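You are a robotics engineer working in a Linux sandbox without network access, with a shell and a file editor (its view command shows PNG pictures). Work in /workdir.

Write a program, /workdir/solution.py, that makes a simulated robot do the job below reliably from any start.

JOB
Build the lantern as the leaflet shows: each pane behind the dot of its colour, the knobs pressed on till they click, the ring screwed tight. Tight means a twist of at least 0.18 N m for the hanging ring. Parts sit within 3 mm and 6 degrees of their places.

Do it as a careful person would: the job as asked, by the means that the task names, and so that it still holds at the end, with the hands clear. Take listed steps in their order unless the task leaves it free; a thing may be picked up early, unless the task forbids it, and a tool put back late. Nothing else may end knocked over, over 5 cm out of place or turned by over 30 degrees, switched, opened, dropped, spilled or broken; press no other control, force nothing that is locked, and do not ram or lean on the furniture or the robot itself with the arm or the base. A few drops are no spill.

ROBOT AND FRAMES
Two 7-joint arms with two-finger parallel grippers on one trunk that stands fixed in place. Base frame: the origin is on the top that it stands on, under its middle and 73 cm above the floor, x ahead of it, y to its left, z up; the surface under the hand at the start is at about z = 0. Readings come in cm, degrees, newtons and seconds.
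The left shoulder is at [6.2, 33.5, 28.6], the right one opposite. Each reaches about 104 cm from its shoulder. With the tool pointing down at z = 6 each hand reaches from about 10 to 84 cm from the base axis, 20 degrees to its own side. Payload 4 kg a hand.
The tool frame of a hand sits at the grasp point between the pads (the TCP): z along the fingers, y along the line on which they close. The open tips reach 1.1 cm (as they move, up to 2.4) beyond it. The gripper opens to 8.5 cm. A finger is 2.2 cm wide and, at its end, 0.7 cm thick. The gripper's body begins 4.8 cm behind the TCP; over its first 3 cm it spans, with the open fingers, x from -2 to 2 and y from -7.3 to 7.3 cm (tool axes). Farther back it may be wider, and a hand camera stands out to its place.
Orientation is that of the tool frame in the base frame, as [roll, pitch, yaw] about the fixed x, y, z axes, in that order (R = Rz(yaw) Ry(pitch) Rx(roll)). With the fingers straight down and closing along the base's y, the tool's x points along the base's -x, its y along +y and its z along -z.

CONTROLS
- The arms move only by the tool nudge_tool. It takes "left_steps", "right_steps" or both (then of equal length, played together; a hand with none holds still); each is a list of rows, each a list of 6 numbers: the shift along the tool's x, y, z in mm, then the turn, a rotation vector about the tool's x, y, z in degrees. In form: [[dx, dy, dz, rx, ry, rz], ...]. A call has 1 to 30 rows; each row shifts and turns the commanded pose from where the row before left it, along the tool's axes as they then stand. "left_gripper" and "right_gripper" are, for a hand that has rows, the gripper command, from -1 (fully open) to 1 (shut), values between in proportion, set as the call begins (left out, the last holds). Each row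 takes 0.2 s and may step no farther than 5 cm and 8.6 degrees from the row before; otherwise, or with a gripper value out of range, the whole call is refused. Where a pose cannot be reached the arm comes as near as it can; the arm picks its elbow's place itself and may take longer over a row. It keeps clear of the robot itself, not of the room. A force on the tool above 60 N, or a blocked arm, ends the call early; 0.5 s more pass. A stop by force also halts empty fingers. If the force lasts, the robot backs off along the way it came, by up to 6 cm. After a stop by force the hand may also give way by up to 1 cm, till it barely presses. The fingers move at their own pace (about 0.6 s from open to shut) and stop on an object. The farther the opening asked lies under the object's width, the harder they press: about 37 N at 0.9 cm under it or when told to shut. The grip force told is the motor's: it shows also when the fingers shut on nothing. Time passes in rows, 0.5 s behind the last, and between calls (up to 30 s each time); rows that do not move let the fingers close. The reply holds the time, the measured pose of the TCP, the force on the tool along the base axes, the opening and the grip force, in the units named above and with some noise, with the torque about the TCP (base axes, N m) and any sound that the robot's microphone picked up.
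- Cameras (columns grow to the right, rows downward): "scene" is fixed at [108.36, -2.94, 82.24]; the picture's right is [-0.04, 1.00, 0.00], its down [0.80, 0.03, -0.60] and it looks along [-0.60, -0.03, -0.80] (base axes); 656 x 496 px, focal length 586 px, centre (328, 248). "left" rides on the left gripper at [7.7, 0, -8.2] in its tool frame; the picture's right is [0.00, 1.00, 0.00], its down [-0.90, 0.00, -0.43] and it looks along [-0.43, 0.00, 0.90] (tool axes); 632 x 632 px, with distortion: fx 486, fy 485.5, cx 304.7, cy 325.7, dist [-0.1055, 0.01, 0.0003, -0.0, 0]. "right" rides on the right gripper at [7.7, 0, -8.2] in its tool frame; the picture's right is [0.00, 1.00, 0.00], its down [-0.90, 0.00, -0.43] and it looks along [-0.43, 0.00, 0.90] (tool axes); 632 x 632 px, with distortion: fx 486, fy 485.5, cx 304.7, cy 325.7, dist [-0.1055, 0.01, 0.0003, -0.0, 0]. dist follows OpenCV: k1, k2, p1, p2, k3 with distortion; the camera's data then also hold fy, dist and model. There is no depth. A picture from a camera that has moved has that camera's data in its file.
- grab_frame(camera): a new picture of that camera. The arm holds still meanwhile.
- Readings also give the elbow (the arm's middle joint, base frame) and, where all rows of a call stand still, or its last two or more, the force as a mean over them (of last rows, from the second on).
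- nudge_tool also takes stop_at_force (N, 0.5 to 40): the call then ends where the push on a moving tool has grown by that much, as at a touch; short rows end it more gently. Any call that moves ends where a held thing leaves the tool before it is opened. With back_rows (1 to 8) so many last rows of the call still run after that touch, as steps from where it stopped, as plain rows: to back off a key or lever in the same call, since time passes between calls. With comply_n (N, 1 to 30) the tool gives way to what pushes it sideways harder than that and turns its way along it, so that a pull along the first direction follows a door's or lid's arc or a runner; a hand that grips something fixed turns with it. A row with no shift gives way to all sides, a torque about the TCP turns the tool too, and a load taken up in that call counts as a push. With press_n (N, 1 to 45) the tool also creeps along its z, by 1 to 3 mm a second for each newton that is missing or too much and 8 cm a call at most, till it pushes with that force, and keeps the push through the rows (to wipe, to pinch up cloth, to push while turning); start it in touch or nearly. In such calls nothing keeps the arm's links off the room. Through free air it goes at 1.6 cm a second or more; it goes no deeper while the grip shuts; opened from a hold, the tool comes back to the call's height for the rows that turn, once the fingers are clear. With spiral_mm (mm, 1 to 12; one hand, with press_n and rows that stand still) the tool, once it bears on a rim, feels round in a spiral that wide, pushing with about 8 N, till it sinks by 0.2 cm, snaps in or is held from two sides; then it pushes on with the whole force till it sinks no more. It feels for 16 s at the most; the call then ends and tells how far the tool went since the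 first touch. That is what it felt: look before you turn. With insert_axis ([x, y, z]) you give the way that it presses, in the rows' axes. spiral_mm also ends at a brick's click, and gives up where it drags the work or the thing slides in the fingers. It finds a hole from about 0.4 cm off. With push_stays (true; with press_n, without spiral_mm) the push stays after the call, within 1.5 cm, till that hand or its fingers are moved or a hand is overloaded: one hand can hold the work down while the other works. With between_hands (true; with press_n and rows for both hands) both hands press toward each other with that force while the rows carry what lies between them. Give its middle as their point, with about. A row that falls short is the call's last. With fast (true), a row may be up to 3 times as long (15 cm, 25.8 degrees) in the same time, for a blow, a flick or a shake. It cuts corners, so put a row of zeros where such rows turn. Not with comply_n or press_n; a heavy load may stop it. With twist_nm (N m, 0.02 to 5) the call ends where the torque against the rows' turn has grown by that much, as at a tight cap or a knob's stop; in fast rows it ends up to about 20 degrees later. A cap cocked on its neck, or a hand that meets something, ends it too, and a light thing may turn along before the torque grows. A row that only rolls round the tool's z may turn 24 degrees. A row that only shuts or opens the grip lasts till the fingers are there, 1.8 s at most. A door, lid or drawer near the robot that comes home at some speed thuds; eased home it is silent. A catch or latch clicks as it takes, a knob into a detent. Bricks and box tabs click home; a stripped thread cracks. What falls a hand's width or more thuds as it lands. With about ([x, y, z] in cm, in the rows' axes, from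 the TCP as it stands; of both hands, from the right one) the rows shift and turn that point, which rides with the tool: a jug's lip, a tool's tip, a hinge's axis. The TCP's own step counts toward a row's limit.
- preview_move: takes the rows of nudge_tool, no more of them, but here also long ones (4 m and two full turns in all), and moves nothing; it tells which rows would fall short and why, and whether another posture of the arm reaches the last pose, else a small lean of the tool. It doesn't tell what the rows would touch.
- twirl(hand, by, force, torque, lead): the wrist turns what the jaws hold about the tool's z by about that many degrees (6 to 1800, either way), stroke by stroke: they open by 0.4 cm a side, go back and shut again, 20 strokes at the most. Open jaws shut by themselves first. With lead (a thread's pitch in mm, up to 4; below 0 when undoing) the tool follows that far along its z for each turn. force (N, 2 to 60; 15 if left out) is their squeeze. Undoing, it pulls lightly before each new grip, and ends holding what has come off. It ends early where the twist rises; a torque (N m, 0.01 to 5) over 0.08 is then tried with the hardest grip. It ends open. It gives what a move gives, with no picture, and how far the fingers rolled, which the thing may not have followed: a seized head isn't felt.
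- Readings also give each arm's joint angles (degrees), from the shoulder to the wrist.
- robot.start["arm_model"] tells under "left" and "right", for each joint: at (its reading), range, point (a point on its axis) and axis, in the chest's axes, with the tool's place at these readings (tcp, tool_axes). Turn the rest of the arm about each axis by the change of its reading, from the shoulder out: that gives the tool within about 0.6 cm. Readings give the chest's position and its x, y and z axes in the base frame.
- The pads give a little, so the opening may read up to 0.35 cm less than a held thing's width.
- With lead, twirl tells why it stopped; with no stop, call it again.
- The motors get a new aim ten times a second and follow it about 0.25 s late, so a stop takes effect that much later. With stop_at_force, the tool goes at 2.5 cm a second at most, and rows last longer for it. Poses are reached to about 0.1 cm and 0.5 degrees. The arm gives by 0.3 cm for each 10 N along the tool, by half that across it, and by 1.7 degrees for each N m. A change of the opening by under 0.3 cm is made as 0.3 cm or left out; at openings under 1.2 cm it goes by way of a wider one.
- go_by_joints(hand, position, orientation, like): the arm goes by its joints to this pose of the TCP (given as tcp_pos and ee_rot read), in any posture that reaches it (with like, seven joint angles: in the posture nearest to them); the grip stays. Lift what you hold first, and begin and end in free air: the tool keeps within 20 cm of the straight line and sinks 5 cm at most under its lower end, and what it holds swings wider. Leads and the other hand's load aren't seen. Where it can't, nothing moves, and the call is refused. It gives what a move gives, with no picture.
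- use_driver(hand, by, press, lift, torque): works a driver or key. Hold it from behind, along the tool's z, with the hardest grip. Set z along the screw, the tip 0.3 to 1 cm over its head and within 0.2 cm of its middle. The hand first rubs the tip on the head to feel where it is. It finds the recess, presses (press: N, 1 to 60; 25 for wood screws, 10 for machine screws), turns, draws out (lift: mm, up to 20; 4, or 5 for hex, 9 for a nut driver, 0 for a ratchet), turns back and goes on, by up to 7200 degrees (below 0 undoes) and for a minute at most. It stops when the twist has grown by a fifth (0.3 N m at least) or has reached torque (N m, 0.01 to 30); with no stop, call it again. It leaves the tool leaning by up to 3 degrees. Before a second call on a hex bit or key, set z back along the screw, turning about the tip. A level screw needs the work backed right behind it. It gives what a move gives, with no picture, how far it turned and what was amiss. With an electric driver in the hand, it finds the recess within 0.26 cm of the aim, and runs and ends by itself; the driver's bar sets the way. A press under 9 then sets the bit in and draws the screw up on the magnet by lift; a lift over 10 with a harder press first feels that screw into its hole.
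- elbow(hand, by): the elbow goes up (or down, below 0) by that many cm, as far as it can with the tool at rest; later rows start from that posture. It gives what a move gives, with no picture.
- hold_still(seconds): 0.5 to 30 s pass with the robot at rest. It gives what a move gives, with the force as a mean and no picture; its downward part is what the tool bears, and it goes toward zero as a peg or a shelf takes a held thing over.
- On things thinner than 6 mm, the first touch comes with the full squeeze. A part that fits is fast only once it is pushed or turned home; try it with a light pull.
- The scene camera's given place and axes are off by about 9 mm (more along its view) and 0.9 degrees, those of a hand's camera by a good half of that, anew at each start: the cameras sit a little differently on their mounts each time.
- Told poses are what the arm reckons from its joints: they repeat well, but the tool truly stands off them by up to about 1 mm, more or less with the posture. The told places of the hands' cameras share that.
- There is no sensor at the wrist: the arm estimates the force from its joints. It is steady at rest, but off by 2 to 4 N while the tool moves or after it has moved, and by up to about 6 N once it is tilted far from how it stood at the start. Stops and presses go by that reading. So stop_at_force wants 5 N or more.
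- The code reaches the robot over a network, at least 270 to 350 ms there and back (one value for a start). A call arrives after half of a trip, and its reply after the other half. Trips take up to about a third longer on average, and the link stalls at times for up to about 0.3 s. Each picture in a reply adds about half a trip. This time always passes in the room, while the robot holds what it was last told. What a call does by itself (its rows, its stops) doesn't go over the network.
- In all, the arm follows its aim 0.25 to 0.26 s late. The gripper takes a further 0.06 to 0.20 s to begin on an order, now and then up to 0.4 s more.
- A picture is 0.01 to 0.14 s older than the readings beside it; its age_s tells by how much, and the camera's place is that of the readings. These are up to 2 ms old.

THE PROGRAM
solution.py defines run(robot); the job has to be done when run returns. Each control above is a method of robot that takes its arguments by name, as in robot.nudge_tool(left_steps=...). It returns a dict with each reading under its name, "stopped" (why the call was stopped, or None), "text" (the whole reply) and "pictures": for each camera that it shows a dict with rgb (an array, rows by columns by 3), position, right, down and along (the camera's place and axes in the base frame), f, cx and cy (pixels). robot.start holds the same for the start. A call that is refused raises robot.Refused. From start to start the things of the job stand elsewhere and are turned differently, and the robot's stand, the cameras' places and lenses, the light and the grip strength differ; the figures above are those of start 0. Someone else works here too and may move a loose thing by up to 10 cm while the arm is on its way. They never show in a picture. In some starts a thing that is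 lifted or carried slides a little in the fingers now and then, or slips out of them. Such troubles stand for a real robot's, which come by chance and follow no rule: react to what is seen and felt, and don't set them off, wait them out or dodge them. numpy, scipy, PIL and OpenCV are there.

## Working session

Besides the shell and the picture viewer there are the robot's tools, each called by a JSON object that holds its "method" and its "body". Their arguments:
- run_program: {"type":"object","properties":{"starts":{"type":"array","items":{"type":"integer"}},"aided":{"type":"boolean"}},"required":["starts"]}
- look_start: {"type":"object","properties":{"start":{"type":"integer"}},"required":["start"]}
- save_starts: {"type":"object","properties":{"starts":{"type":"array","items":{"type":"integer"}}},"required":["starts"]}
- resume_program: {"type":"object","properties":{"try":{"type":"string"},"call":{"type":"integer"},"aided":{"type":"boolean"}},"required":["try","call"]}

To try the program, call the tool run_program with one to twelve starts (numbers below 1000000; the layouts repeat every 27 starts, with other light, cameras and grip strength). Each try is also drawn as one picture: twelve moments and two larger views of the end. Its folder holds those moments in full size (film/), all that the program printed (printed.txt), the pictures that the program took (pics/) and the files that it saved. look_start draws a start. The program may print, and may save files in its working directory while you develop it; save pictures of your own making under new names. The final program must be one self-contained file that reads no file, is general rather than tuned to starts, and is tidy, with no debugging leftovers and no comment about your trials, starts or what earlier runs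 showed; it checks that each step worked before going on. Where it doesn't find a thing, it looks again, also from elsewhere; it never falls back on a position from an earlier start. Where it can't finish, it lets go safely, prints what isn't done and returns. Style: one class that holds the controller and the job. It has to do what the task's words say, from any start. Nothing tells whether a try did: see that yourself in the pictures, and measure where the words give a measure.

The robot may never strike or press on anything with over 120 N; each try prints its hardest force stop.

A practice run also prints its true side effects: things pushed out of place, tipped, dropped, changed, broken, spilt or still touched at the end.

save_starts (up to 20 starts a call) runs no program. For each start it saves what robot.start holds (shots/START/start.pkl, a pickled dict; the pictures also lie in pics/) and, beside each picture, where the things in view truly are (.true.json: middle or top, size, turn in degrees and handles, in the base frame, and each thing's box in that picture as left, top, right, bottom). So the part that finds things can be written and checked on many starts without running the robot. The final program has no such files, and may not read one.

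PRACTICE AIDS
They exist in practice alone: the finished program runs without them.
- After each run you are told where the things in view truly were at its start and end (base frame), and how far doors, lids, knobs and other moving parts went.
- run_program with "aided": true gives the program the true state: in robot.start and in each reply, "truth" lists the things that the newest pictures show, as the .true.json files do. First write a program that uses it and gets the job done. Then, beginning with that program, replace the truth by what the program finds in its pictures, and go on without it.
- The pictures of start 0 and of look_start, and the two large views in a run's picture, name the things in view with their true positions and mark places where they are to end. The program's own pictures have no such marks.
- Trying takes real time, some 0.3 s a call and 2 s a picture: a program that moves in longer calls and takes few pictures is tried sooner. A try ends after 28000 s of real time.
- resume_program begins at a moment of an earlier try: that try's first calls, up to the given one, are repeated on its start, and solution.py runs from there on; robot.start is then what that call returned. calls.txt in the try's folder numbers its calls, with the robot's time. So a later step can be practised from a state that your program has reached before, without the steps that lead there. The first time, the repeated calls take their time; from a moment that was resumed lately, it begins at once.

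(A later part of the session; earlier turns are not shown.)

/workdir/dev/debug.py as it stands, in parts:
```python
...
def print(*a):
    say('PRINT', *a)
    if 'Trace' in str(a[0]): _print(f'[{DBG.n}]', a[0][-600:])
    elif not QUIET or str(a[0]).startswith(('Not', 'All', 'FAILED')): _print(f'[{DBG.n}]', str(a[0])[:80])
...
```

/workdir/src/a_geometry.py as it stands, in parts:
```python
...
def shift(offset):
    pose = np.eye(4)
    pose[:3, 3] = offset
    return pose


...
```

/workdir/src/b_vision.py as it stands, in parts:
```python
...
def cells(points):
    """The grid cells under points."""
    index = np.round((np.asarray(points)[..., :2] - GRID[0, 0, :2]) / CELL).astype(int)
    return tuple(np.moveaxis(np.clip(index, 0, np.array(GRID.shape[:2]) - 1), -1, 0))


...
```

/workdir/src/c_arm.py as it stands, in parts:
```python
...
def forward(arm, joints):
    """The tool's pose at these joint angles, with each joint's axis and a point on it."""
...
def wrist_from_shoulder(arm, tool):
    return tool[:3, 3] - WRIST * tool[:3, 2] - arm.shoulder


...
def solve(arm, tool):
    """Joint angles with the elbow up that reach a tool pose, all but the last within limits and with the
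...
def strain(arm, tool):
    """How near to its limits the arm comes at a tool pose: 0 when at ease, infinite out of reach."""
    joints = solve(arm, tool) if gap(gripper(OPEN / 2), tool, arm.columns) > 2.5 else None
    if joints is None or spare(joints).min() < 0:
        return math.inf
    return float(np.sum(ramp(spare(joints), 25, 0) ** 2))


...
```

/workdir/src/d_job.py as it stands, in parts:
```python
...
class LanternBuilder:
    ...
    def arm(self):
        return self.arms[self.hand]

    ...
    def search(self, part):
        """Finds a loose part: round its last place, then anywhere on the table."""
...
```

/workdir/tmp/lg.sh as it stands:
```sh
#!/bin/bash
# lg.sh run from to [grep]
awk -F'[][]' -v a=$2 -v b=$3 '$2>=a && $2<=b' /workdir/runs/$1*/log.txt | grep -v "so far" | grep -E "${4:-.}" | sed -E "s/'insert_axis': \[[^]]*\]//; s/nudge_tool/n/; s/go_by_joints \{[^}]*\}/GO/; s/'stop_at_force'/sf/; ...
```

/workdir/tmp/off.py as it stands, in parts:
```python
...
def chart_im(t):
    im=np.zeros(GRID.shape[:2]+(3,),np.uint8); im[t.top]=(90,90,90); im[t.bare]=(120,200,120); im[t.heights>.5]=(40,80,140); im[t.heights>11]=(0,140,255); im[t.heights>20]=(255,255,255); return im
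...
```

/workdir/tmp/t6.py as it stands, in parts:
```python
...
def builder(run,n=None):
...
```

View /workdir/runs/023_start16/film.png

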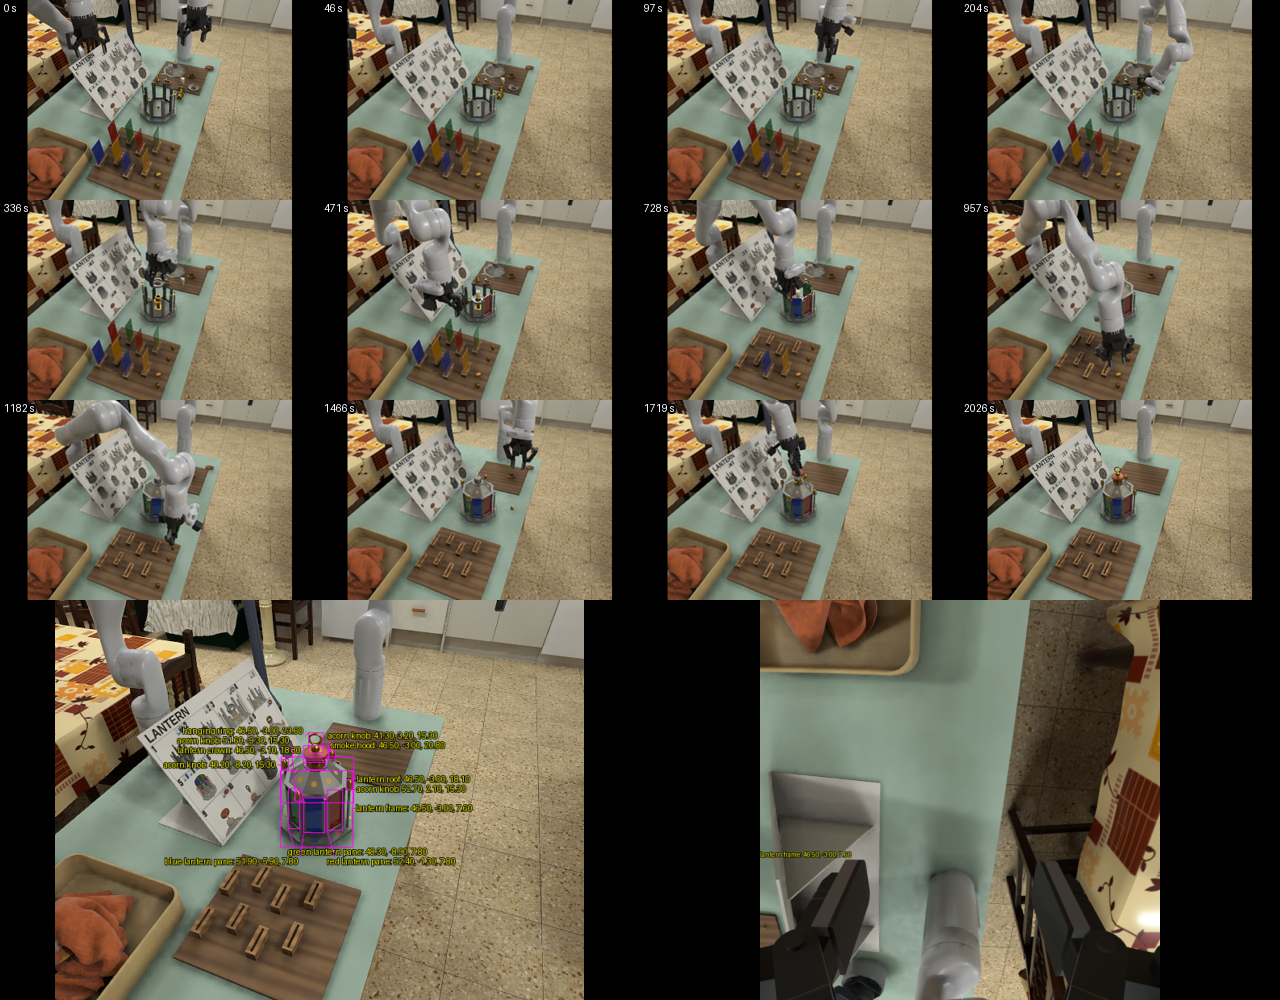

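```bash
cd /workdir; ls runs/023_start16/state_* | tail -5 | xargs; W=200 tmp/lg.sh 023_start16 600 611 '=|fit'; W=200 tmp/lg.sh 019_start65 957 958 ; cat > tmp/t10.py <<'EOF'
exec(open('/workdir/tmp/t6.py').read().split("if __name__")[0])
def P(p,r):
    T=shift(p); T[:3,:3]=Rotation.from_euler('xyz',r,degrees=True).as_matrix(); return T
b=builder('023_start16',623); arm=b.arms['right']
free=SimpleNamespace(**{**vars(arm),'floor':arm.floor*0})
im=chart_im(b.table); h=b.table.heights; im[h>2]=(h[h>2][:,None]*9).astype(np.uint8)
for T in (P([24.9,40.16,7.67],[170.4,-9.9,106.7]),P([25.32,41.09,5.59],[174.3,-4.1,104.8])):
    print('wrist dist',np.linalg.norm(wrist_from_shoulder(arm,T)))
    j=solve(free,T); print(j if j is None else j.round(0), strain(arm,T))
    if j is None: continue
    _,_,pts=forward(arm,j); links=np.vstack([np.linspace(arm.shoulder, pts[3], 8)[2:], np.linspace(pts[3], pts[5], 6)])
    print(np.c_[links,links[:,2]-arm.floor[cells(links)]].round(1)[:7])
    for p in links: im[cells(p)]=(0,0,255)
cv2.imwrite('/workdir/tmp/s.png',cv2.resize(im,None,fx=2,fy=2,interpolation=0))
EOF
python3 tmp/t10.py
```

```text
runs/023_start16/state_579.z runs/023_start16/state_604.z runs/023_start16/state_623.z runs/023_start16/state_649.z runs/023_start16/state_77.z
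[600] = aim 
[601] = slide_on crown short [ 0.03 -0.01 0.23] 
[604] fit#525 roof v[604] q 0.69 d [-0.05 -0.01 0.03] [ 0. -0.2 -0.1] -> (46.49 -3.11 13.91 tilt 0.2 yaw 174.6 ax -175)
[604] fit#526 crown v[604] q 0.82 d [-0.11 -0.12 0.03] [-1.1 1.8 -0.7] -> (46.37 -3.23 17.75 tilt 2.1 yaw 59.7 ax 31)
[604] = sits crown True (46.37 -3.23 17.75 tilt 2.1 yaw 59.7 ax 31) q 0.82 views 1 off [-0.11 -0.12 0.03] 
[604] = install crown 
[604] = plan smoke hood None 
[604] = plan smoke hood cost 2.08 right h 0.4 hold [-0.85 0. 2.19] axis [ 0.26 0. -0.97] 
[611] fit#527 smoke hood v[611] q 0.90 d [-0.08 0.12 -0. ] [-0. -0. 0.5] -> (25.90 40.81 0.56 tilt 10.6 yaw 3.7 ax 166)
[611] fit#528 smoke hood v[611] q 0.73 d [ 0.1 0.03 -0. ] [-0. -0. -2.1] -> (25.89 40.87 0.80 tilt 0.0 yaw 1.5 ax 163)
[957] n {sf: 7.0} t 2552.5 [73.84 -35.61 10.27] [-156.2 20.8 126.3] F [2.2 -1.1 3.3] T [0.39 0.35 0.01] w 6.04 
[957] TEXT right hand out of reach approached as far as the arm can: row 6 (row 6: joint 4 at its end (1 is at the shoulder); short by 0.6 cm and 0.0 degrees)
[958] n {sf: 7.0} t 2559.4 [74.44 -35.69 8.21] [-157.0 20.9 126.2] F [0.4 -0.5 0.5] T [0.05 0.1 0.02] w 6.04 
[958] TEXT the right upper arm leant on something up to 20 N
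wrist dist 69.03231711036625
[77. 65.  0. 41.  4. 61. 28.] 0.0
[[  8.6 -22.4  33.7   1.2]
 [ 10.  -17.1  36.2   3.7]
 [ 11.3 -11.9  38.7   6.2]
 [ 12.6  -6.6  41.3   8.9]
 [ 13.9  -1.3  43.8  18.4]
 [ 15.2   4.   46.4  27.5]
 [ 15.2   4.   46.4  27.5]]
wrist dist 73.57036724000132
None inf
```

```bash
cd /workdir; W=200 tmp/lg.sh 023_start18 208 222 | cut -c1-160; cat tmp/fits.py; python3 tmp/fits.py 023_start18 380 4 353 356 359 365
```

```text
[208] fit#349 yellow pane v[208] q 0.88 d [-0.01 0.01 -0. ] [-0. 0. 0.5] -> (65.02 -27.61 0.81 tilt 0.0 yaw 132.1 ax 11)
[208] fit#350 yellow pane v[208] q 0.89 d [-0. -0. -0.] [0. 0. 0.] -> (65.02 -27.61 0.80 tilt 0.0 yaw 132.1 ax -18)
[209] GO t 543.5 [65.06 -27.59 19.31] [-179.8 0.0 -47.9] F [0.7 2.2 0.9] T [-0.43 -0.04 0.05] w 8.53 
[210] n {'right_gripper': 0.55} t 545.5 [65.07 -27.59 19.28] [-179.8 0.0 -47.9] F [0.7 2.2 1.0] T [-0.42 -0.05 0.07] w 1.88 
[211] n {sf: 10} t 547.0 [65.06 -27.61 18.4] [-179.9 0.0 -47.9] F [0.2 2.8 1.8] T [-0.46 0.06 0.2] w 1.88 
[212] fit#351 yellow pane v[208 212] q 0.83 d [0.06 0.07 0.06] [ 0.3 -0.1 -0.2] -> (65.08 -27.54 0.86 tilt 0.3 yaw 131.9 ax -109)
[212] fit#352 yellow pane v[208 212] q 0.84 d [-0.02 -0.02 0.02] [ 0. -0. 0.2] -> (65.05 -27.59 0.82 tilt 0.0 yaw 132.1 ax -119)
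[213] n {sf: 10} t 549.7 [65.03 -27.59 15.89] [-179.9 0.0 -47.9] F [0.1 1.8 2.7] T [-0.22 0.02 0.19] w 1.88 
[214] n {sf: 7.0} t 552.0 [65.07 -27.59 13.42] [-179.9 0.0 -47.9] F [-0.6 1.3 0.7] T [-0.22 0.1 0.16] w 1.88 
[215] n {'right_gripper': 1.0} t 553.8 [65.07 -27.6 13.43] [-179.9 0.0 -47.9] F [-0.6 1.2 0.7] T [-0.26 0.09 0.16] w 0.29 
[215] = clasp yellow pane width 0.29 hold [-0.02 0.02 12.61] 
[216] n {sf: 10} t 556.1 [65.07 -27.55 16.49] [-179.8 0.0 -47.9] F [0.1 2.7 0.1] T [-0.4 0.02 0.04] w 0.29 
[216] = take yellow pane width 0.29 hold [-0.02 0.02 12.61] 
[217] n {} t 558.8 [65.11 -27.55 30.82] [-179.9 0.0 -47.9] F [0.2 0.7 -0.3] T [-0.12 -0.04 0.11] w 0.29 
[218] GO t 567.1 [53.12 -3.97 33.08] [179.8 0.1 123.6] F [0.8 2.2 0.6] T [-0.4 0.17 0.04] w 0.29 
[219] fit#353 yellow pane v[219] q 0.78 d [ 0. -0.03 0. ] [ 0.1 -0. -0.5] -> (53.17 -3.99 20.47 tilt 0.2 yaw -55.9 ax -173)
[219] fit#354 yellow pane v[219] q 0.89 d [-0.69 -0. 0.11] [-0. -3.5 0. ] -> (53.55 -4.56 20.36 tilt 3.6 yaw -55.9 ax 127)
[219] fit#355 frame v[219] q 0.92 d [-0.04 -0.05 0.01] [ 0.1 0. -0. ] -> (44.69 -2.43 0.01 tilt 0.1 yaw 146.0 ax -68)
[220] n {sf: 10} t 571.6 [49.85 0.86 29.21] [180.0 -3.5 123.0] F [0.6 0.1 -0.1] T [-0.08 0.08 0.15] w 0.29 
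[221] n {sf: 10} t 573.8 [49.88 0.87 26.36] [180.0 -3.5 123.0] F [-1.1 -1.6 1.1] T [0.13 -0.17 0.24] w 0.29 
[222] fit#356 yellow pane v[222] q 0.69 d [-0. -0.01 -0. ] [-0. -0. 0.] -> (49.82 0.91 13.62 tilt 0.1 yaw -56.5 ax -177)
[222] fit#357 yellow pane v[222] q 0.69 d [-0.08 0. -0.05] [-0. -0.3 0. ] -> (49.87 0.85 13.66 tilt 0.4 yaw -56.5 ax 131)
[222] fit#358 frame v[219 222] q 0.92 d [ 0. -0. 0.03] [0.1 0.1 0. ] -> (44.70 -2.43 0.03 tilt 0.1 yaw 146.0 ax -60)
"fits.py run size cols i[:mat] ..."
exec(open('/workdir/tmp/off.py').read())
L=Log(sys.argv[1]); ims=[]
for a in sys.argv[4:]:
    i,_,mat=a.partition(':'); f=L.fit(int(i))
    for v in f.views[-2:]: ims.append(draw(v,[(f.kind,f.out)],f.screens,int(sys.argv[2]),'auto',mat or None,f'#{i} v{v.n} {f.kind.name} {f.q:.2f}'))
grid(ims,int(sys.argv[3]))
```

View /workdir/tmp/s.png

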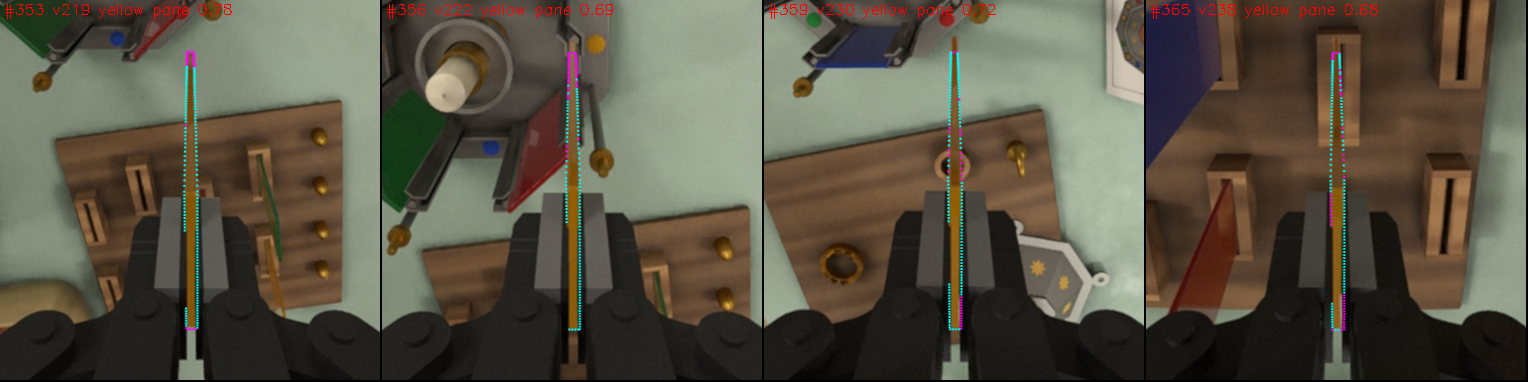

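```bash
cd /workdir; cat > tmp/t11.py <<'EOF'
import glob,re,sys,numpy as np
for d in sorted(sum([glob.glob(f'/workdir/runs/{a}*') for a in sys.argv[1:]],[])):
    L=open(d+'/log.txt').read().split('\n'); prev=None; note=[]; held=False
    for l in L:
        if '= take' in l: held=True; note=[]
        m=re.search(r'^\[(\d+)\].*fit#(\d+) (.*) v\[(\d+)\] q ([\d.]+) d \[([^\]]*)\] \[([^\]]*)\]',l)
        if m and held:
            cur=(m[3],m[4],float(m[5]),np.array(m[6].split(),float),np.array(m[7].split(),float))
            if prev and prev[:2]==cur[:2] and cur[2]>max(prev[2]+.1,.55) and np.linalg.norm(cur[3])>.3: note.append(f'#{m[2]} q {prev[2]}->{cur[2]} dx {cur[3][0]} dz {cur[3][2]} r {cur[4][1]}')
            prev=cur
        if 'spiral_mm' in l: note.append('SPIRAL')
        m=re.search(r'^\[(\d+)\].*= slide_on (.*) short \[([^\]]*)\]',l)
        if m:
            s=float(m[3].split()[2])
            if note or abs(s)>.4 and m[2] not in('knob',): print(d[-11:],m[1],m[2],'short',s,note)
            note=[]
        if '= sits' in l or '= let_go' in l: held=False
EOF
python3 tmp/t11.py 020 022 023 | cut -c1-200
```

```text
020_start13 83 candlestick short -0.16 ['#281 q 0.65->0.82 dx -0.13 dz 0.37 r 1.8']
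020_start13 645 ring short 0.75 []
020_start15 284 blue pane short -0.01 ['SPIRAL']
020_start15 308 red pane short -0.0 ['SPIRAL']
020_start15 333 green pane short 0.31 ['SPIRAL']
020_start15 680 ring short 0.78 []
020_start17 623 ring short 0.69 []
020_start19 806 ring short 0.77 []
020_start20 363 knob short 0.3 ['#423 q 0.5->0.82 dx -0.19 dz 0.42 r 2.3']
020_start20 570 ring short 0.71 []
020_start21 216 blue pane short 0.56 []
020_start21 335 yellow pane short 0.91 []
020_start21 376 yellow pane short 10.61 ['SPIRAL']
020_start21 387 yellow pane short 10.58 ['SPIRAL']
020_start21 398 yellow pane short 10.49 ['SPIRAL']
020_start21 409 yellow pane short 10.47 ['SPIRAL']
020_start22 223 yellow pane short -0.16 ['SPIRAL']
020_start22 559 ring short 0.65 []
020_start23 125 candle short 0.31 ['#300 q 0.31->0.57 dx 0.06 dz -0.38 r 1.1']
020_start23 549 ring short 0.66 []
020_start25 195 green pane short 0.47 []
020_start25 692 ring short -0.47 []
/020_start8 172 blue pane short 0.58 []
/020_start8 726 ring short 0.66 []
022_start19 188 green pane short 0.04 ['SPIRAL']
022_start24 221 red pane short 0.08 ['#371 q 0.71->0.82 dx 0.03 dz 0.43 r 0.0']
022_start68 97 ring short -0.16 ['#282 q 0.36->0.82 dx 0.22 dz -0.41 r 6.7']
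022_start68 159 red pane short -0.05 ['#327 q 0.58->0.93 dx 0.13 dz -0.43 r 4.1']
/022_start8 94 ring short -0.05 ['#276 q 0.38->0.72 dx 0.39 dz -0.7 r 6.1']
/022_start8 148 red pane short 0.47 []
023_start10 176 green pane short 0.5 []
023_start10 637 ring short 0.86 []
023_start11 364 knob short 0.3 ['#423 q 0.66->0.77 dx -0.18 dz 0.3 r -0.2']
023_start11 578 ring short 0.85 ['#506 q 0.38->0.64 dx -0.32 dz 0.23 r -5.8']
023_start14 127 candle short 0.01 ['#305 q 0.46->0.71 dx -0.25 dz 0.39 r -4.0']
023_start14 595 knob short 0.21 ['SPIRAL']
023_start14 697 ring short 0.69 []
023_start16 671 ring short 0.74 []
023_start18 226 yellow pane short 10.51 ['#354 q 0.78->0.89 dx -0.69 dz 0.11 r -3.5', 'SPIRAL']
023_start18 242 yellow pane short 1.84 ['SPIRAL']
023_start18 289 yellow pane short -0.09 ['SPIRAL']
023_start18 643 ring short 0.73 []
023_start26 117 candlestick short -0.17 ['#320 q 0.53->0.76 dx -0.2 dz 0.23 r 0.0']
023_start26 681 ring short 0.74 []
023_start55 566 ring short 0.64 []
023_start56 78 candlestick short -0.16 ['#276 q 0.18->0.87 dx 0.01 dz 0.69 r 5.6']
023_start56 165 candle short 0.04 ['#337 q 0.47->0.71 dx -0.15 dz 0.29 r -2.4']
023_start56 189 red pane short 0.44 []
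023_start56 523 knob short 0.23 ['#563 q 0.55->0.66 dx -0.23 dz 0.25 r -0.3', 'SPIRAL']
023_start56 731 ring short 0.78 []
023_start57 713 ring short 0.72 []
023_start66 312 yellow pane short -0.01 ['SPIRAL']
023_start66 550 smoke hood short 0.43 []
023_start66 594 ring short 0.68 []
023_start78 412 knob short 0.35 ['#490 q 0.28->0.62 dx -0.14 dz 0.34 r -0.5']
023_start78 486 knob short 0.26 ['#528 q 0.56->0.7 dx -0.18 dz 0.32 r -0.2']
023_start78 760 ring short 0.78 []
023_start87 247 yellow pane short -0.12 ['#360 q 0.65->0.76 dx -0.39 dz 0.15 r -2.0', 'SPIRAL']
023_start87 529 knob short 0.19 ['SPIRAL']
023_start87 681 ring short 0.76 []
```

```bash
cd /workdir && ls && wc -l src/*.py && ls runs | tail -15
```

```text
dev
pics
runs
shots
solution.py
src
start0
tmp
  337 src/a_geometry.py
  340 src/b_vision.py
  119 src/c_arm.py
 1030 src/d_job.py
 1826 total
022_start65
022_start68
022_start8
023_start10
023_start11
023_start14
023_start16
023_start18
023_start26
023_start55
023_start56
023_start57
023_start66
023_start78
023_start87
```

```bash
cd /workdir && sed -n 1,380p src/d_job.py
```

```text
# ---------------------------------------------------------------- the job

TOUCH = 7.0
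SURE = 0.5
ATTEMPTS = 14
WOUND = 140.0
SHOVE = 5.5
FINGER_TIP = grip(0.0, None, 0.0, 0.0, low=True)
LEANS = (0, 15, -15, 30, -30, 45, -45, 60, -60)


class LanternBuilder:
    """Finds the parts, fits them in the leaflet's order and checks each one. A step that goes wrong
    raises RuntimeError and is begun again from a new look."""

    def __init__(self, robot):
        self.robot, self.reading = robot, robot.start
        self.arms = {hand: read_arm(robot.start, hand) for hand in HANDS}
        self.mounts = {camera: np.eye(4) for camera in (*HANDS, 'scene')}
        self.gains = {camera: np.full(3, 1 / 160, np.float32) for camera in self.mounts}
        self.hand = self.aimed = None
        self.table = SimpleNamespace(heights=np.full(GRID.shape[:2], 26.0))
        self.lookouts = []
        self.frame = None
        self.parts, self.holders = [], []
        self.loads = {}
        self.clicked = False
        self.doubts = []

    # ------------------------------------------------------------ what is where

    @property
    def arm(self):
        return self.arms[self.hand]

    @property
    def tool(self):
        return self.tool_of(self.hand)

    @property
    def load(self):
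        return self.loads.get(self.hand)

    @property
    def width(self):
        return self.reading[f'{self.hand}_grip_width']

    @property
    def joints(self):
        return np.array(self.reading[f'{self.hand}_joint angles'])

    @property
    def anchor(self):
        """The part by which the lantern is found in pictures."""
        return (self.fitted(ROOF) or [self.frame])[0]

    def tool_of(self, hand):
        pose = shift(self.reading[f'{hand}_tcp_pos'])
        pose[:3, :3] = Rotation.from_euler('xyz', self.reading[f'{hand}_ee_rot'], degrees=True).as_matrix()
        return pose

    def fitted(self, kind=None):
        """The frame and the parts that sit in it, or those of one kind."""
        things = [self.frame] + [part for part in self.parts if part.seat] if self.frame else []
        return [thing for thing in things if kind is None or thing.kind is kind]

    def screens(self, *but):
        """The known things as (shape, pose) pairs, among them the other hand while it holds something."""
        for hand, load in self.loads.items():
            load.part.pose = self.tool_of(hand) @ load.hold
        things = [thing for thing in [self.frame, *self.parts] if thing and all(thing is not other for other in but)]
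        return ([(thing.kind, thing.pose) for thing in things if thing.pose is not None]
                + [(HOLDER, pose) for pose in self.holders]
                + [(gripper(load.width), self.tool_of(hand)) for hand, load in self.loads.items() if hand != self.hand])

    def obstacles(self, but=None):
        """Points that cover the known things."""
        return np.vstack([np.zeros((0, 3))] + [carry(pose, thing.skin) for thing, pose in self.screens(but)])

    def lantern_top(self):
        return max((carry(thing.pose, thing.kind.corners)[:, 2].max() for thing in self.fitted()), default=PIN_TOP)

    def update_floor(self):
        """Tells the arms how high their links have to stay over each place."""
        heights, points = self.table.heights.astype(np.float32), self.obstacles()
        np.maximum.at(heights, cells(points), points[:, 2])
        for arm in self.arms.values():
            arm.floor = cv2.dilate(heights, disc(4.5)) + LINK_RADIUS

    def nearest_hands(self, point):
        return sorted(HANDS, key=lambda hand: np.linalg.norm(self.arms[hand].shoulder - point))

    # ------------------------------------------------------------ moving

    def call(self, control, **arguments):
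        try:
            self.reading = getattr(self.robot, control)(**arguments)
        except self.robot.Refused as refusal:
            raise RuntimeError(f'a move was refused: {refusal}') from refusal
        sounds = self.reading['text'].partition('heard')[2].partition('\n')[0]
        self.clicked |= 'snap' in sounds or 'click' in sounds
        return self.reading['stopped']

    def play(self, rows, **options):
        """Plays rows with the working hand; returns why they stopped early, if they did."""
        for first in range(0, len(rows), 30):
            if self.call('nudge_tool', **{f'{self.hand}_steps': rows[first:first + 30]}, **options):
                break
        return self.reading['stopped']

    def glide(self, goal, pace, **options):
        """Moves straight toward a pose, keeping track of where the hand is told to be; tells whether
        the move was stopped."""
        offset = goal[:3, 3] - self.aimed[:3, 3]
        stopped = self.play(rows_between(self.aimed, goal, pace), **options)
        if stopped:
            goal = between(self.aimed, goal, (self.tool - self.aimed)[:3, 3] @ offset / (offset @ offset + 1e-9))
        astray = distance(goal, self.tool) > 0.4 or np.linalg.norm(difference(goal, self.tool)[1]) > 2
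        self.aimed = self.tool if astray else goal
        return bool(stopped)

    def feel(self, goal, force=TOUCH, pace=0.5):
        """Moves straight toward a pose until something resists; tells whether something did."""
        return self.glide(goal, pace, stop_at_force=force)

    def move(self, goal, guarded=False):
        """Moves straight to a pose where nothing should be in the way."""
        if self.feel(goal, 10, 1.5) if guarded else self.glide(goal, 2.0):
            raise RuntimeError(f'a move was cut short: {self.reading["stopped"]}')

    def jaws(self, width):
        command = float(np.clip(1 - 2 * width / OPEN, -1, 1))
        self.play([STILL] * 3, **{f'{self.hand}_gripper': command})

    def carried(self):
        """The hand and its load as (shape, pose in the tool frame) pairs."""
        return [(gripper(self.width), np.eye(4))] + ([(self.load.part.kind, self.load.hold)] if self.load else [])

    def way_up(self, arm, tool, height, shapes):
        """Two poses that take shapes from a tool pose up to a height: straight up as far as the arm
        goes, then in toward the shoulder. None if it cannot."""
        rise = max(0, height - min(carry(tool @ hold, thing.corners)[:, 2].min() for thing, hold in shapes))
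        inward = -unit(wrist_from_shoulder(arm, tool) * [1, 1, 0])
        straight = (raised(tool, step) for step in np.linspace(rise, 0, math.ceil(rise / 2) + 1))
        pulled = (moved(tool, rise * Z + pull * inward) for pull in (0, 2, -2, 4, -4, 6, 8, 11, 14, 18, 23, 30))
        way = [next((pose for pose in poses if solve(arm, pose) is not None), None) for poses in (straight, pulled)]
        return None if way[1] is None else [tool if way[0] is None else way[0], way[1]]

    def is_clear(self, poses, shapes, points, margin):
        return all(gap(thing, pose @ hold, points) > margin and headroom(thing, pose @ hold, self.table.heights) > margin
                   for pose in poses for thing, hold in shapes)

    def route(self, goal):
        """The lowest ways up from here and from a goal between which the joints can swing freely."""
        shapes, points = self.carried(), self.obstacles(self.load and self.load.part)
        for height in np.arange(self.lantern_top() + 3, 45, 4):
            up, down = (self.way_up(self.arm, pose, height, shapes) for pose in (self.aimed, goal))
            if up and down:
                ends = solve(self.arm, up[1]), solve(self.arm, down[1])
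                swing = [forward(self.arm, joints) for joints in np.linspace(*ends, 16)]
                if (all(links_clear(self.arm, joints) for _, _, joints in swing)
                        and self.is_clear([tool for tool, _, _ in swing], shapes, points, 2.0)):
                    return up, down
        raise RuntimeError('there is no free way for the arm')

    def swing(self, goal, joints, halvings=3):
        """Goes to a pose by the joints; a swing that is refused as too wide is made in halves."""
        rotation = Rotation.from_matrix(goal[:3, :3]).as_euler('xyz', degrees=True)
        try:
            stopped = self.call('go_by_joints', hand=self.hand, position=goal[:3, 3].tolist(),
                                orientation=rotation.tolist(), like=joints.tolist())
        except RuntimeError:
            if not halvings:
                raise
            halfway = (self.joints + joints) / 2
            self.swing(forward(self.arm, halfway)[0], halfway, halvings - 1)
            self.swing(goal, joints, halvings - 1)
        else:
            self.aimed = self.tool if stopped else goal
            if stopped:
                raise RuntimeError(f'a swing was cut short: {stopped}')

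    def travel(self, goal, width=None):
        """Takes the hand over everything to a pose; width is the opening with which it comes down."""
        up, down = self.route(goal)
        for pose in up:
            if distance(self.tool, pose) > 0.5:
                self.move(pose)
        self.swing(down[1], solve(self.arm, down[1]))
        if width is not None:
            self.jaws(width)
        for pose in (down[0], goal):
            if distance(self.tool, pose) > 0.5:
                self.move(pose, guarded=True)

    def park(self):
        side = np.sign(self.arm.shoulder[1])
        place = self.arm.shoulder * [1, 1, 0] + 33 * heading(42 * side) + 40 * Z
        self.travel(pose_of(place, heading(42 * side - 90), -Z))

    def use(self, hand):
        """Makes this the working hand. The other one goes out of its way, unless it holds something."""
        if self.hand not in (hand, None) and not self.load:
            self.park()
        if self.hand != hand:
            self.hand = hand
            self.aimed = self.tool

    # ------------------------------------------------------------ looking

    def look(self, camera=None):
        camera = camera or self.hand
        picture = self.robot.grab_frame(camera=camera)['pictures'][camera]
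        colour = table_colour(picture['rgb'])
        if colour is not None:
            self.gains[camera] = TABLE_TINT / colour
        told = pose_of(picture['position'], np.array(picture['down'], float), picture['along'])
        return SimpleNamespace(
            name=camera, rgb=picture['rgb'], gain=self.gains[camera], told=told, camera=told @ self.mounts[camera],
            focus=np.array([picture['f'], picture.get('fy', picture['f'])]), maps={},
            centre=np.array([picture['cx'], picture['cy']]), distortion=picture.get('dist', [0] * 5),
            screens=[(gripper(self.width).front, self.tool)] if camera == self.hand else [])

    def shown(self, thing, tool):
        """The share of a thing that the hand's camera would see with the tool at a pose."""
        camera, points = tool @ CAMERA_MOUNT, carry(thing.pose, [point for _, point in thing.kind.core])
        rays, local = np.linspace(camera[:3, 3], points, 30), carry(inverse(camera), points)
        hidden = np.abs(local[:, :2]).max(axis=1) > 0.62 * local[:, 2]
        hidden |= np.any(rays[..., 2] < self.table.heights[cells(rays)] - 2, axis=0)
        riders = [(gripper(self.width).front, np.eye(4))] + self.carried()[1:]
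        others = self.screens(thing, self.load and self.load.part)
        for screen, pose in others + [(rider, tool @ hold) for rider, hold in riders]:
            hidden |= behind(screen.body, carry(inverse(pose), camera[:3, 3]), carry(inverse(pose), points))
        return 1 - hidden.mean()

    def look_at(self, target, span, slope=75, sides=(), part=None):
        """A picture of a point from about this far and this steeply, if possible looking toward one of
        sides and with nothing in front of the part that is there."""
        options, points = [], self.obstacles(self.load and self.load.part)
        for pitch, yaw in itertools.product((slope, slope - 15, slope + 15), range(0, 360, 20)):
            along = math.cos(math.radians(pitch)) * heading(yaw) - math.sin(math.radians(pitch)) * Z
            tool = pose_of(target - span * along, heading(yaw), along) @ inverse(CAMERA_MOUNT)
            cost = strain(self.arm, tool)
            if cost < math.inf and self.is_clear([tool], self.carried(), points, 2.5):
                swing = np.abs(solve(self.arm, tool) - self.joints).max()
                detour = min((angle(heading(yaw), heading(side)) + swing / 8 for side in sides), default=swing)
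                hidden = 1 - self.shown(part, tool) if part else 0
                options.append((cost + abs(pitch - slope) / 20 + detour / 90 + 3 * hidden, tool))
        if not options:
            return []
        self.travel(min(options, key=lambda option: option[0])[1])
        return [self.look()]

    def look_round(self, target, span, slope, sides, part=None):
        """Pictures of a point from several sides, counted from the shoulder's."""
        return [view for side in sides
                for view in self.look_at(target, span, slope, [bearing(target - self.arm.shoulder) + side], part)]

    def look_over_table(self):
        """Pictures of the whole table from above."""
        views = []
        for point in sorted(self.lookouts, key=lambda p: (self.nearest_hands(p)[0] != self.hand, abs(p[1]), p[0])):
            self.use(self.nearest_hands(point)[0])
            views += self.look_at(point, 46, 85)
        return views

    def calibrate(self):
        """Finds how the working hand's camera sits on its mount, from pictures of the frame."""
        for _ in range(3):
            middle = self.frame.pose[:3, 3] + 7 * Z
            views = (self.look_round(middle, 28, 85, (120,)) + self.look_round(middle, 36, 55, (60, 0, -60))
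                     + self.look_round(middle, 27, 70, (-120, 180)))
            found = [(view, *self.sight_frame(view)) for view in views]
            found = [(view, pose) for view, pose, quality in found if quality > SURE]
            if len(found) < 4:
                self.find_frame(self.look_over_table())
                continue
            base = levelled(found[-1][1], 0)
            matches = [match_edges(view, FRAME, pose, 0.1, []) for view, pose in found]

            def errors(values):
                mount, pose = shift(values[:3]) @ turn(values[3:6]), moved(base, values[6:9], values[9:])
                return [misfit(match, pose, match.view.told @ mount) for match in matches]

            values = np.zeros(12)
            for scale in (50, 10, 3, 1.5):
                values = robust_fit(lambda v: np.concatenate(errors(v)), np.concatenate([m.weight for m in matches]),
                                    values, (0.6, 0.6, 0.6, 0.6, 0.6, 0.6, 2, 2, 0.03, 0.1, 0.1, 5), scale)
            self.frame.pose = levelled(moved(base, values[6:9], values[9:]), 0)
            if all(np.average(np.abs(e), weights=m.weight) < 2.0 for e, m in zip(errors(values), matches)):
                self.mounts[self.hand] = shift(values[:3]) @ turn(values[3:6])
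                return views
        raise RuntimeError(f'the {self.hand} camera could not be calibrated')

    def sight_frame(self, view):
        """The frame's pose as a single picture of a camera that may sit askew shows it."""
        grid = window(self.frame.pose[:3, 3], 15) if self.frame else GRID
        poses = guesses(layers([view], grid, []), grid, FRAME, self.table.top[cells(grid)], (0.0,))[:3]
        pose, quality = max((fit([view], FRAME, pose, (1, 1, 1, 1, 1, 5), []) for pose in poses),
                            key=lambda found: found[1], default=(None, 0.0))
        return (nearest_alike(FRAME, pose, self.frame.pose) if self.frame and quality else pose), quality

    def find_frame(self, views):
        self.frame = None
        pose, quality = max(map(self.sight_frame, views), key=lambda found: found[1], default=(None, 0.0))
        if quality < SURE:
            raise RuntimeError('the frame is nowhere to be seen')
        self.frame = SimpleNamespace(kind=FRAME, pose=levelled(pose, 0), seat=None, sure=True)

    def spot(self, part, views, grid):
        """Looks for a loose part in pictures; tells whether it shows."""
        region = (self.table.top & (self.table.heights < 2))[cells(grid)]
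        fallen = part.tries > 0
        pose, quality = detect(views, part.kind, grid, region, self.screens(part), fallen) if views else (None, 0.0)
        part.sure = quality > SURE
        if part.sure:
            part.pose = pose
            if part.kind.holder is HOLDER and tilt(pose) < 5 and pose[2, 3] < BOARD + 0.4:
                self.holders.append(pose)
        return part.sure

    def survey(self):
        """Maps the table, calibrates both hand cameras and finds the frame and the parts."""
        self.update_floor()
        for hand in HANDS:
            self.use(hand)
        self.park()
        views = [self.look('scene')]
        self.table.top = chart(views, []).top
        lattice = [np.array([x, y, 0.0]) for x in range(20, 90, 20) for y in range(-50, 50, 20)]
        self.lookouts = [point for point in lattice if self.table.top[cells(point)]]
        views += self.look_over_table()
        self.find_frame(views[1:])
        self.table = chart(views, self.screens())
        self.update_floor()
        for hand in (self.hand, OTHER[self.hand]):
            self.use(hand)
            self.calibrate()
        for view in views:
            view.camera = view.told @ self.mounts[view.name]
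        self.holders = []
        self.parts = [SimpleNamespace(kind=place.kind, pose=None, sure=False, origin=None, goal=None, seat=None,
                                      tries=0, tried=[]) for place in SEATS]
        for part in sorted(self.parts, key=lambda part: -len(part.kind.skin)):
            self.spot(part, views[1:], GRID)
        self.table = chart(views, self.screens())

    def search(self, part):
        """Finds a loose part: round its last place, then anywhere on the table."""
        if part.pose is not None:
            point = part.pose[:3, 3] * [1, 1, 0] + 3 * Z
            self.use(self.nearest_hands(point)[0])
            self.jaws(OPEN)
            if self.spot(part, self.look_round(point, 32, 70, (0, 100, -100)), window(point, 20)):
                return
        if not self.spot(part, self.look_over_table(), GRID):
            raise RuntimeError('it is nowhere to be seen')

    def track(self, views):
        """Finds the lantern in pictures, also if it has been moved; tells whether it shows."""
        anchor, slack = self.anchor, (1, 1, 0.1, 0.15, 0.15, 5)
        height = anchor.seat.pose[2, 3] if anchor.seat else 0.0
        pose, quality = fit(views, anchor.kind, levelled(anchor.pose, height), slack, self.screens(anchor), reach=0.5)
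        if quality < SURE:
            grid = window(anchor.pose[:3, 3], 25)
            screens = [(self.load.part.kind, self.load.part.pose)] if self.load else []
            region = np.linalg.norm((grid - anchor.pose[:3, 3])[..., :2], axis=-1) < 13
            for guess in guesses(layers(views, grid, screens), grid, anchor.kind, region, (height,))[:4]:
                guess = nearest_alike(anchor.kind, guess, anchor.pose)
                motion = guess @ inverse(anchor.pose)
                along = screens + [(thing.kind, motion @ thing.pose) for thing in self.fitted() if thing is not anchor]
                guess = fit(views, anchor.kind, guess, slack, along)[0]
                found = guess, agreement(views, anchor.kind, guess, along, doubt=60)
                pose, quality = max((pose, quality), found, key=lambda f: f[1])
        self.frame.sure = quality > 0.35
        if self.frame.sure:
            motion = pose @ inverse(anchor.pose)
            for thing in self.fitted():
```

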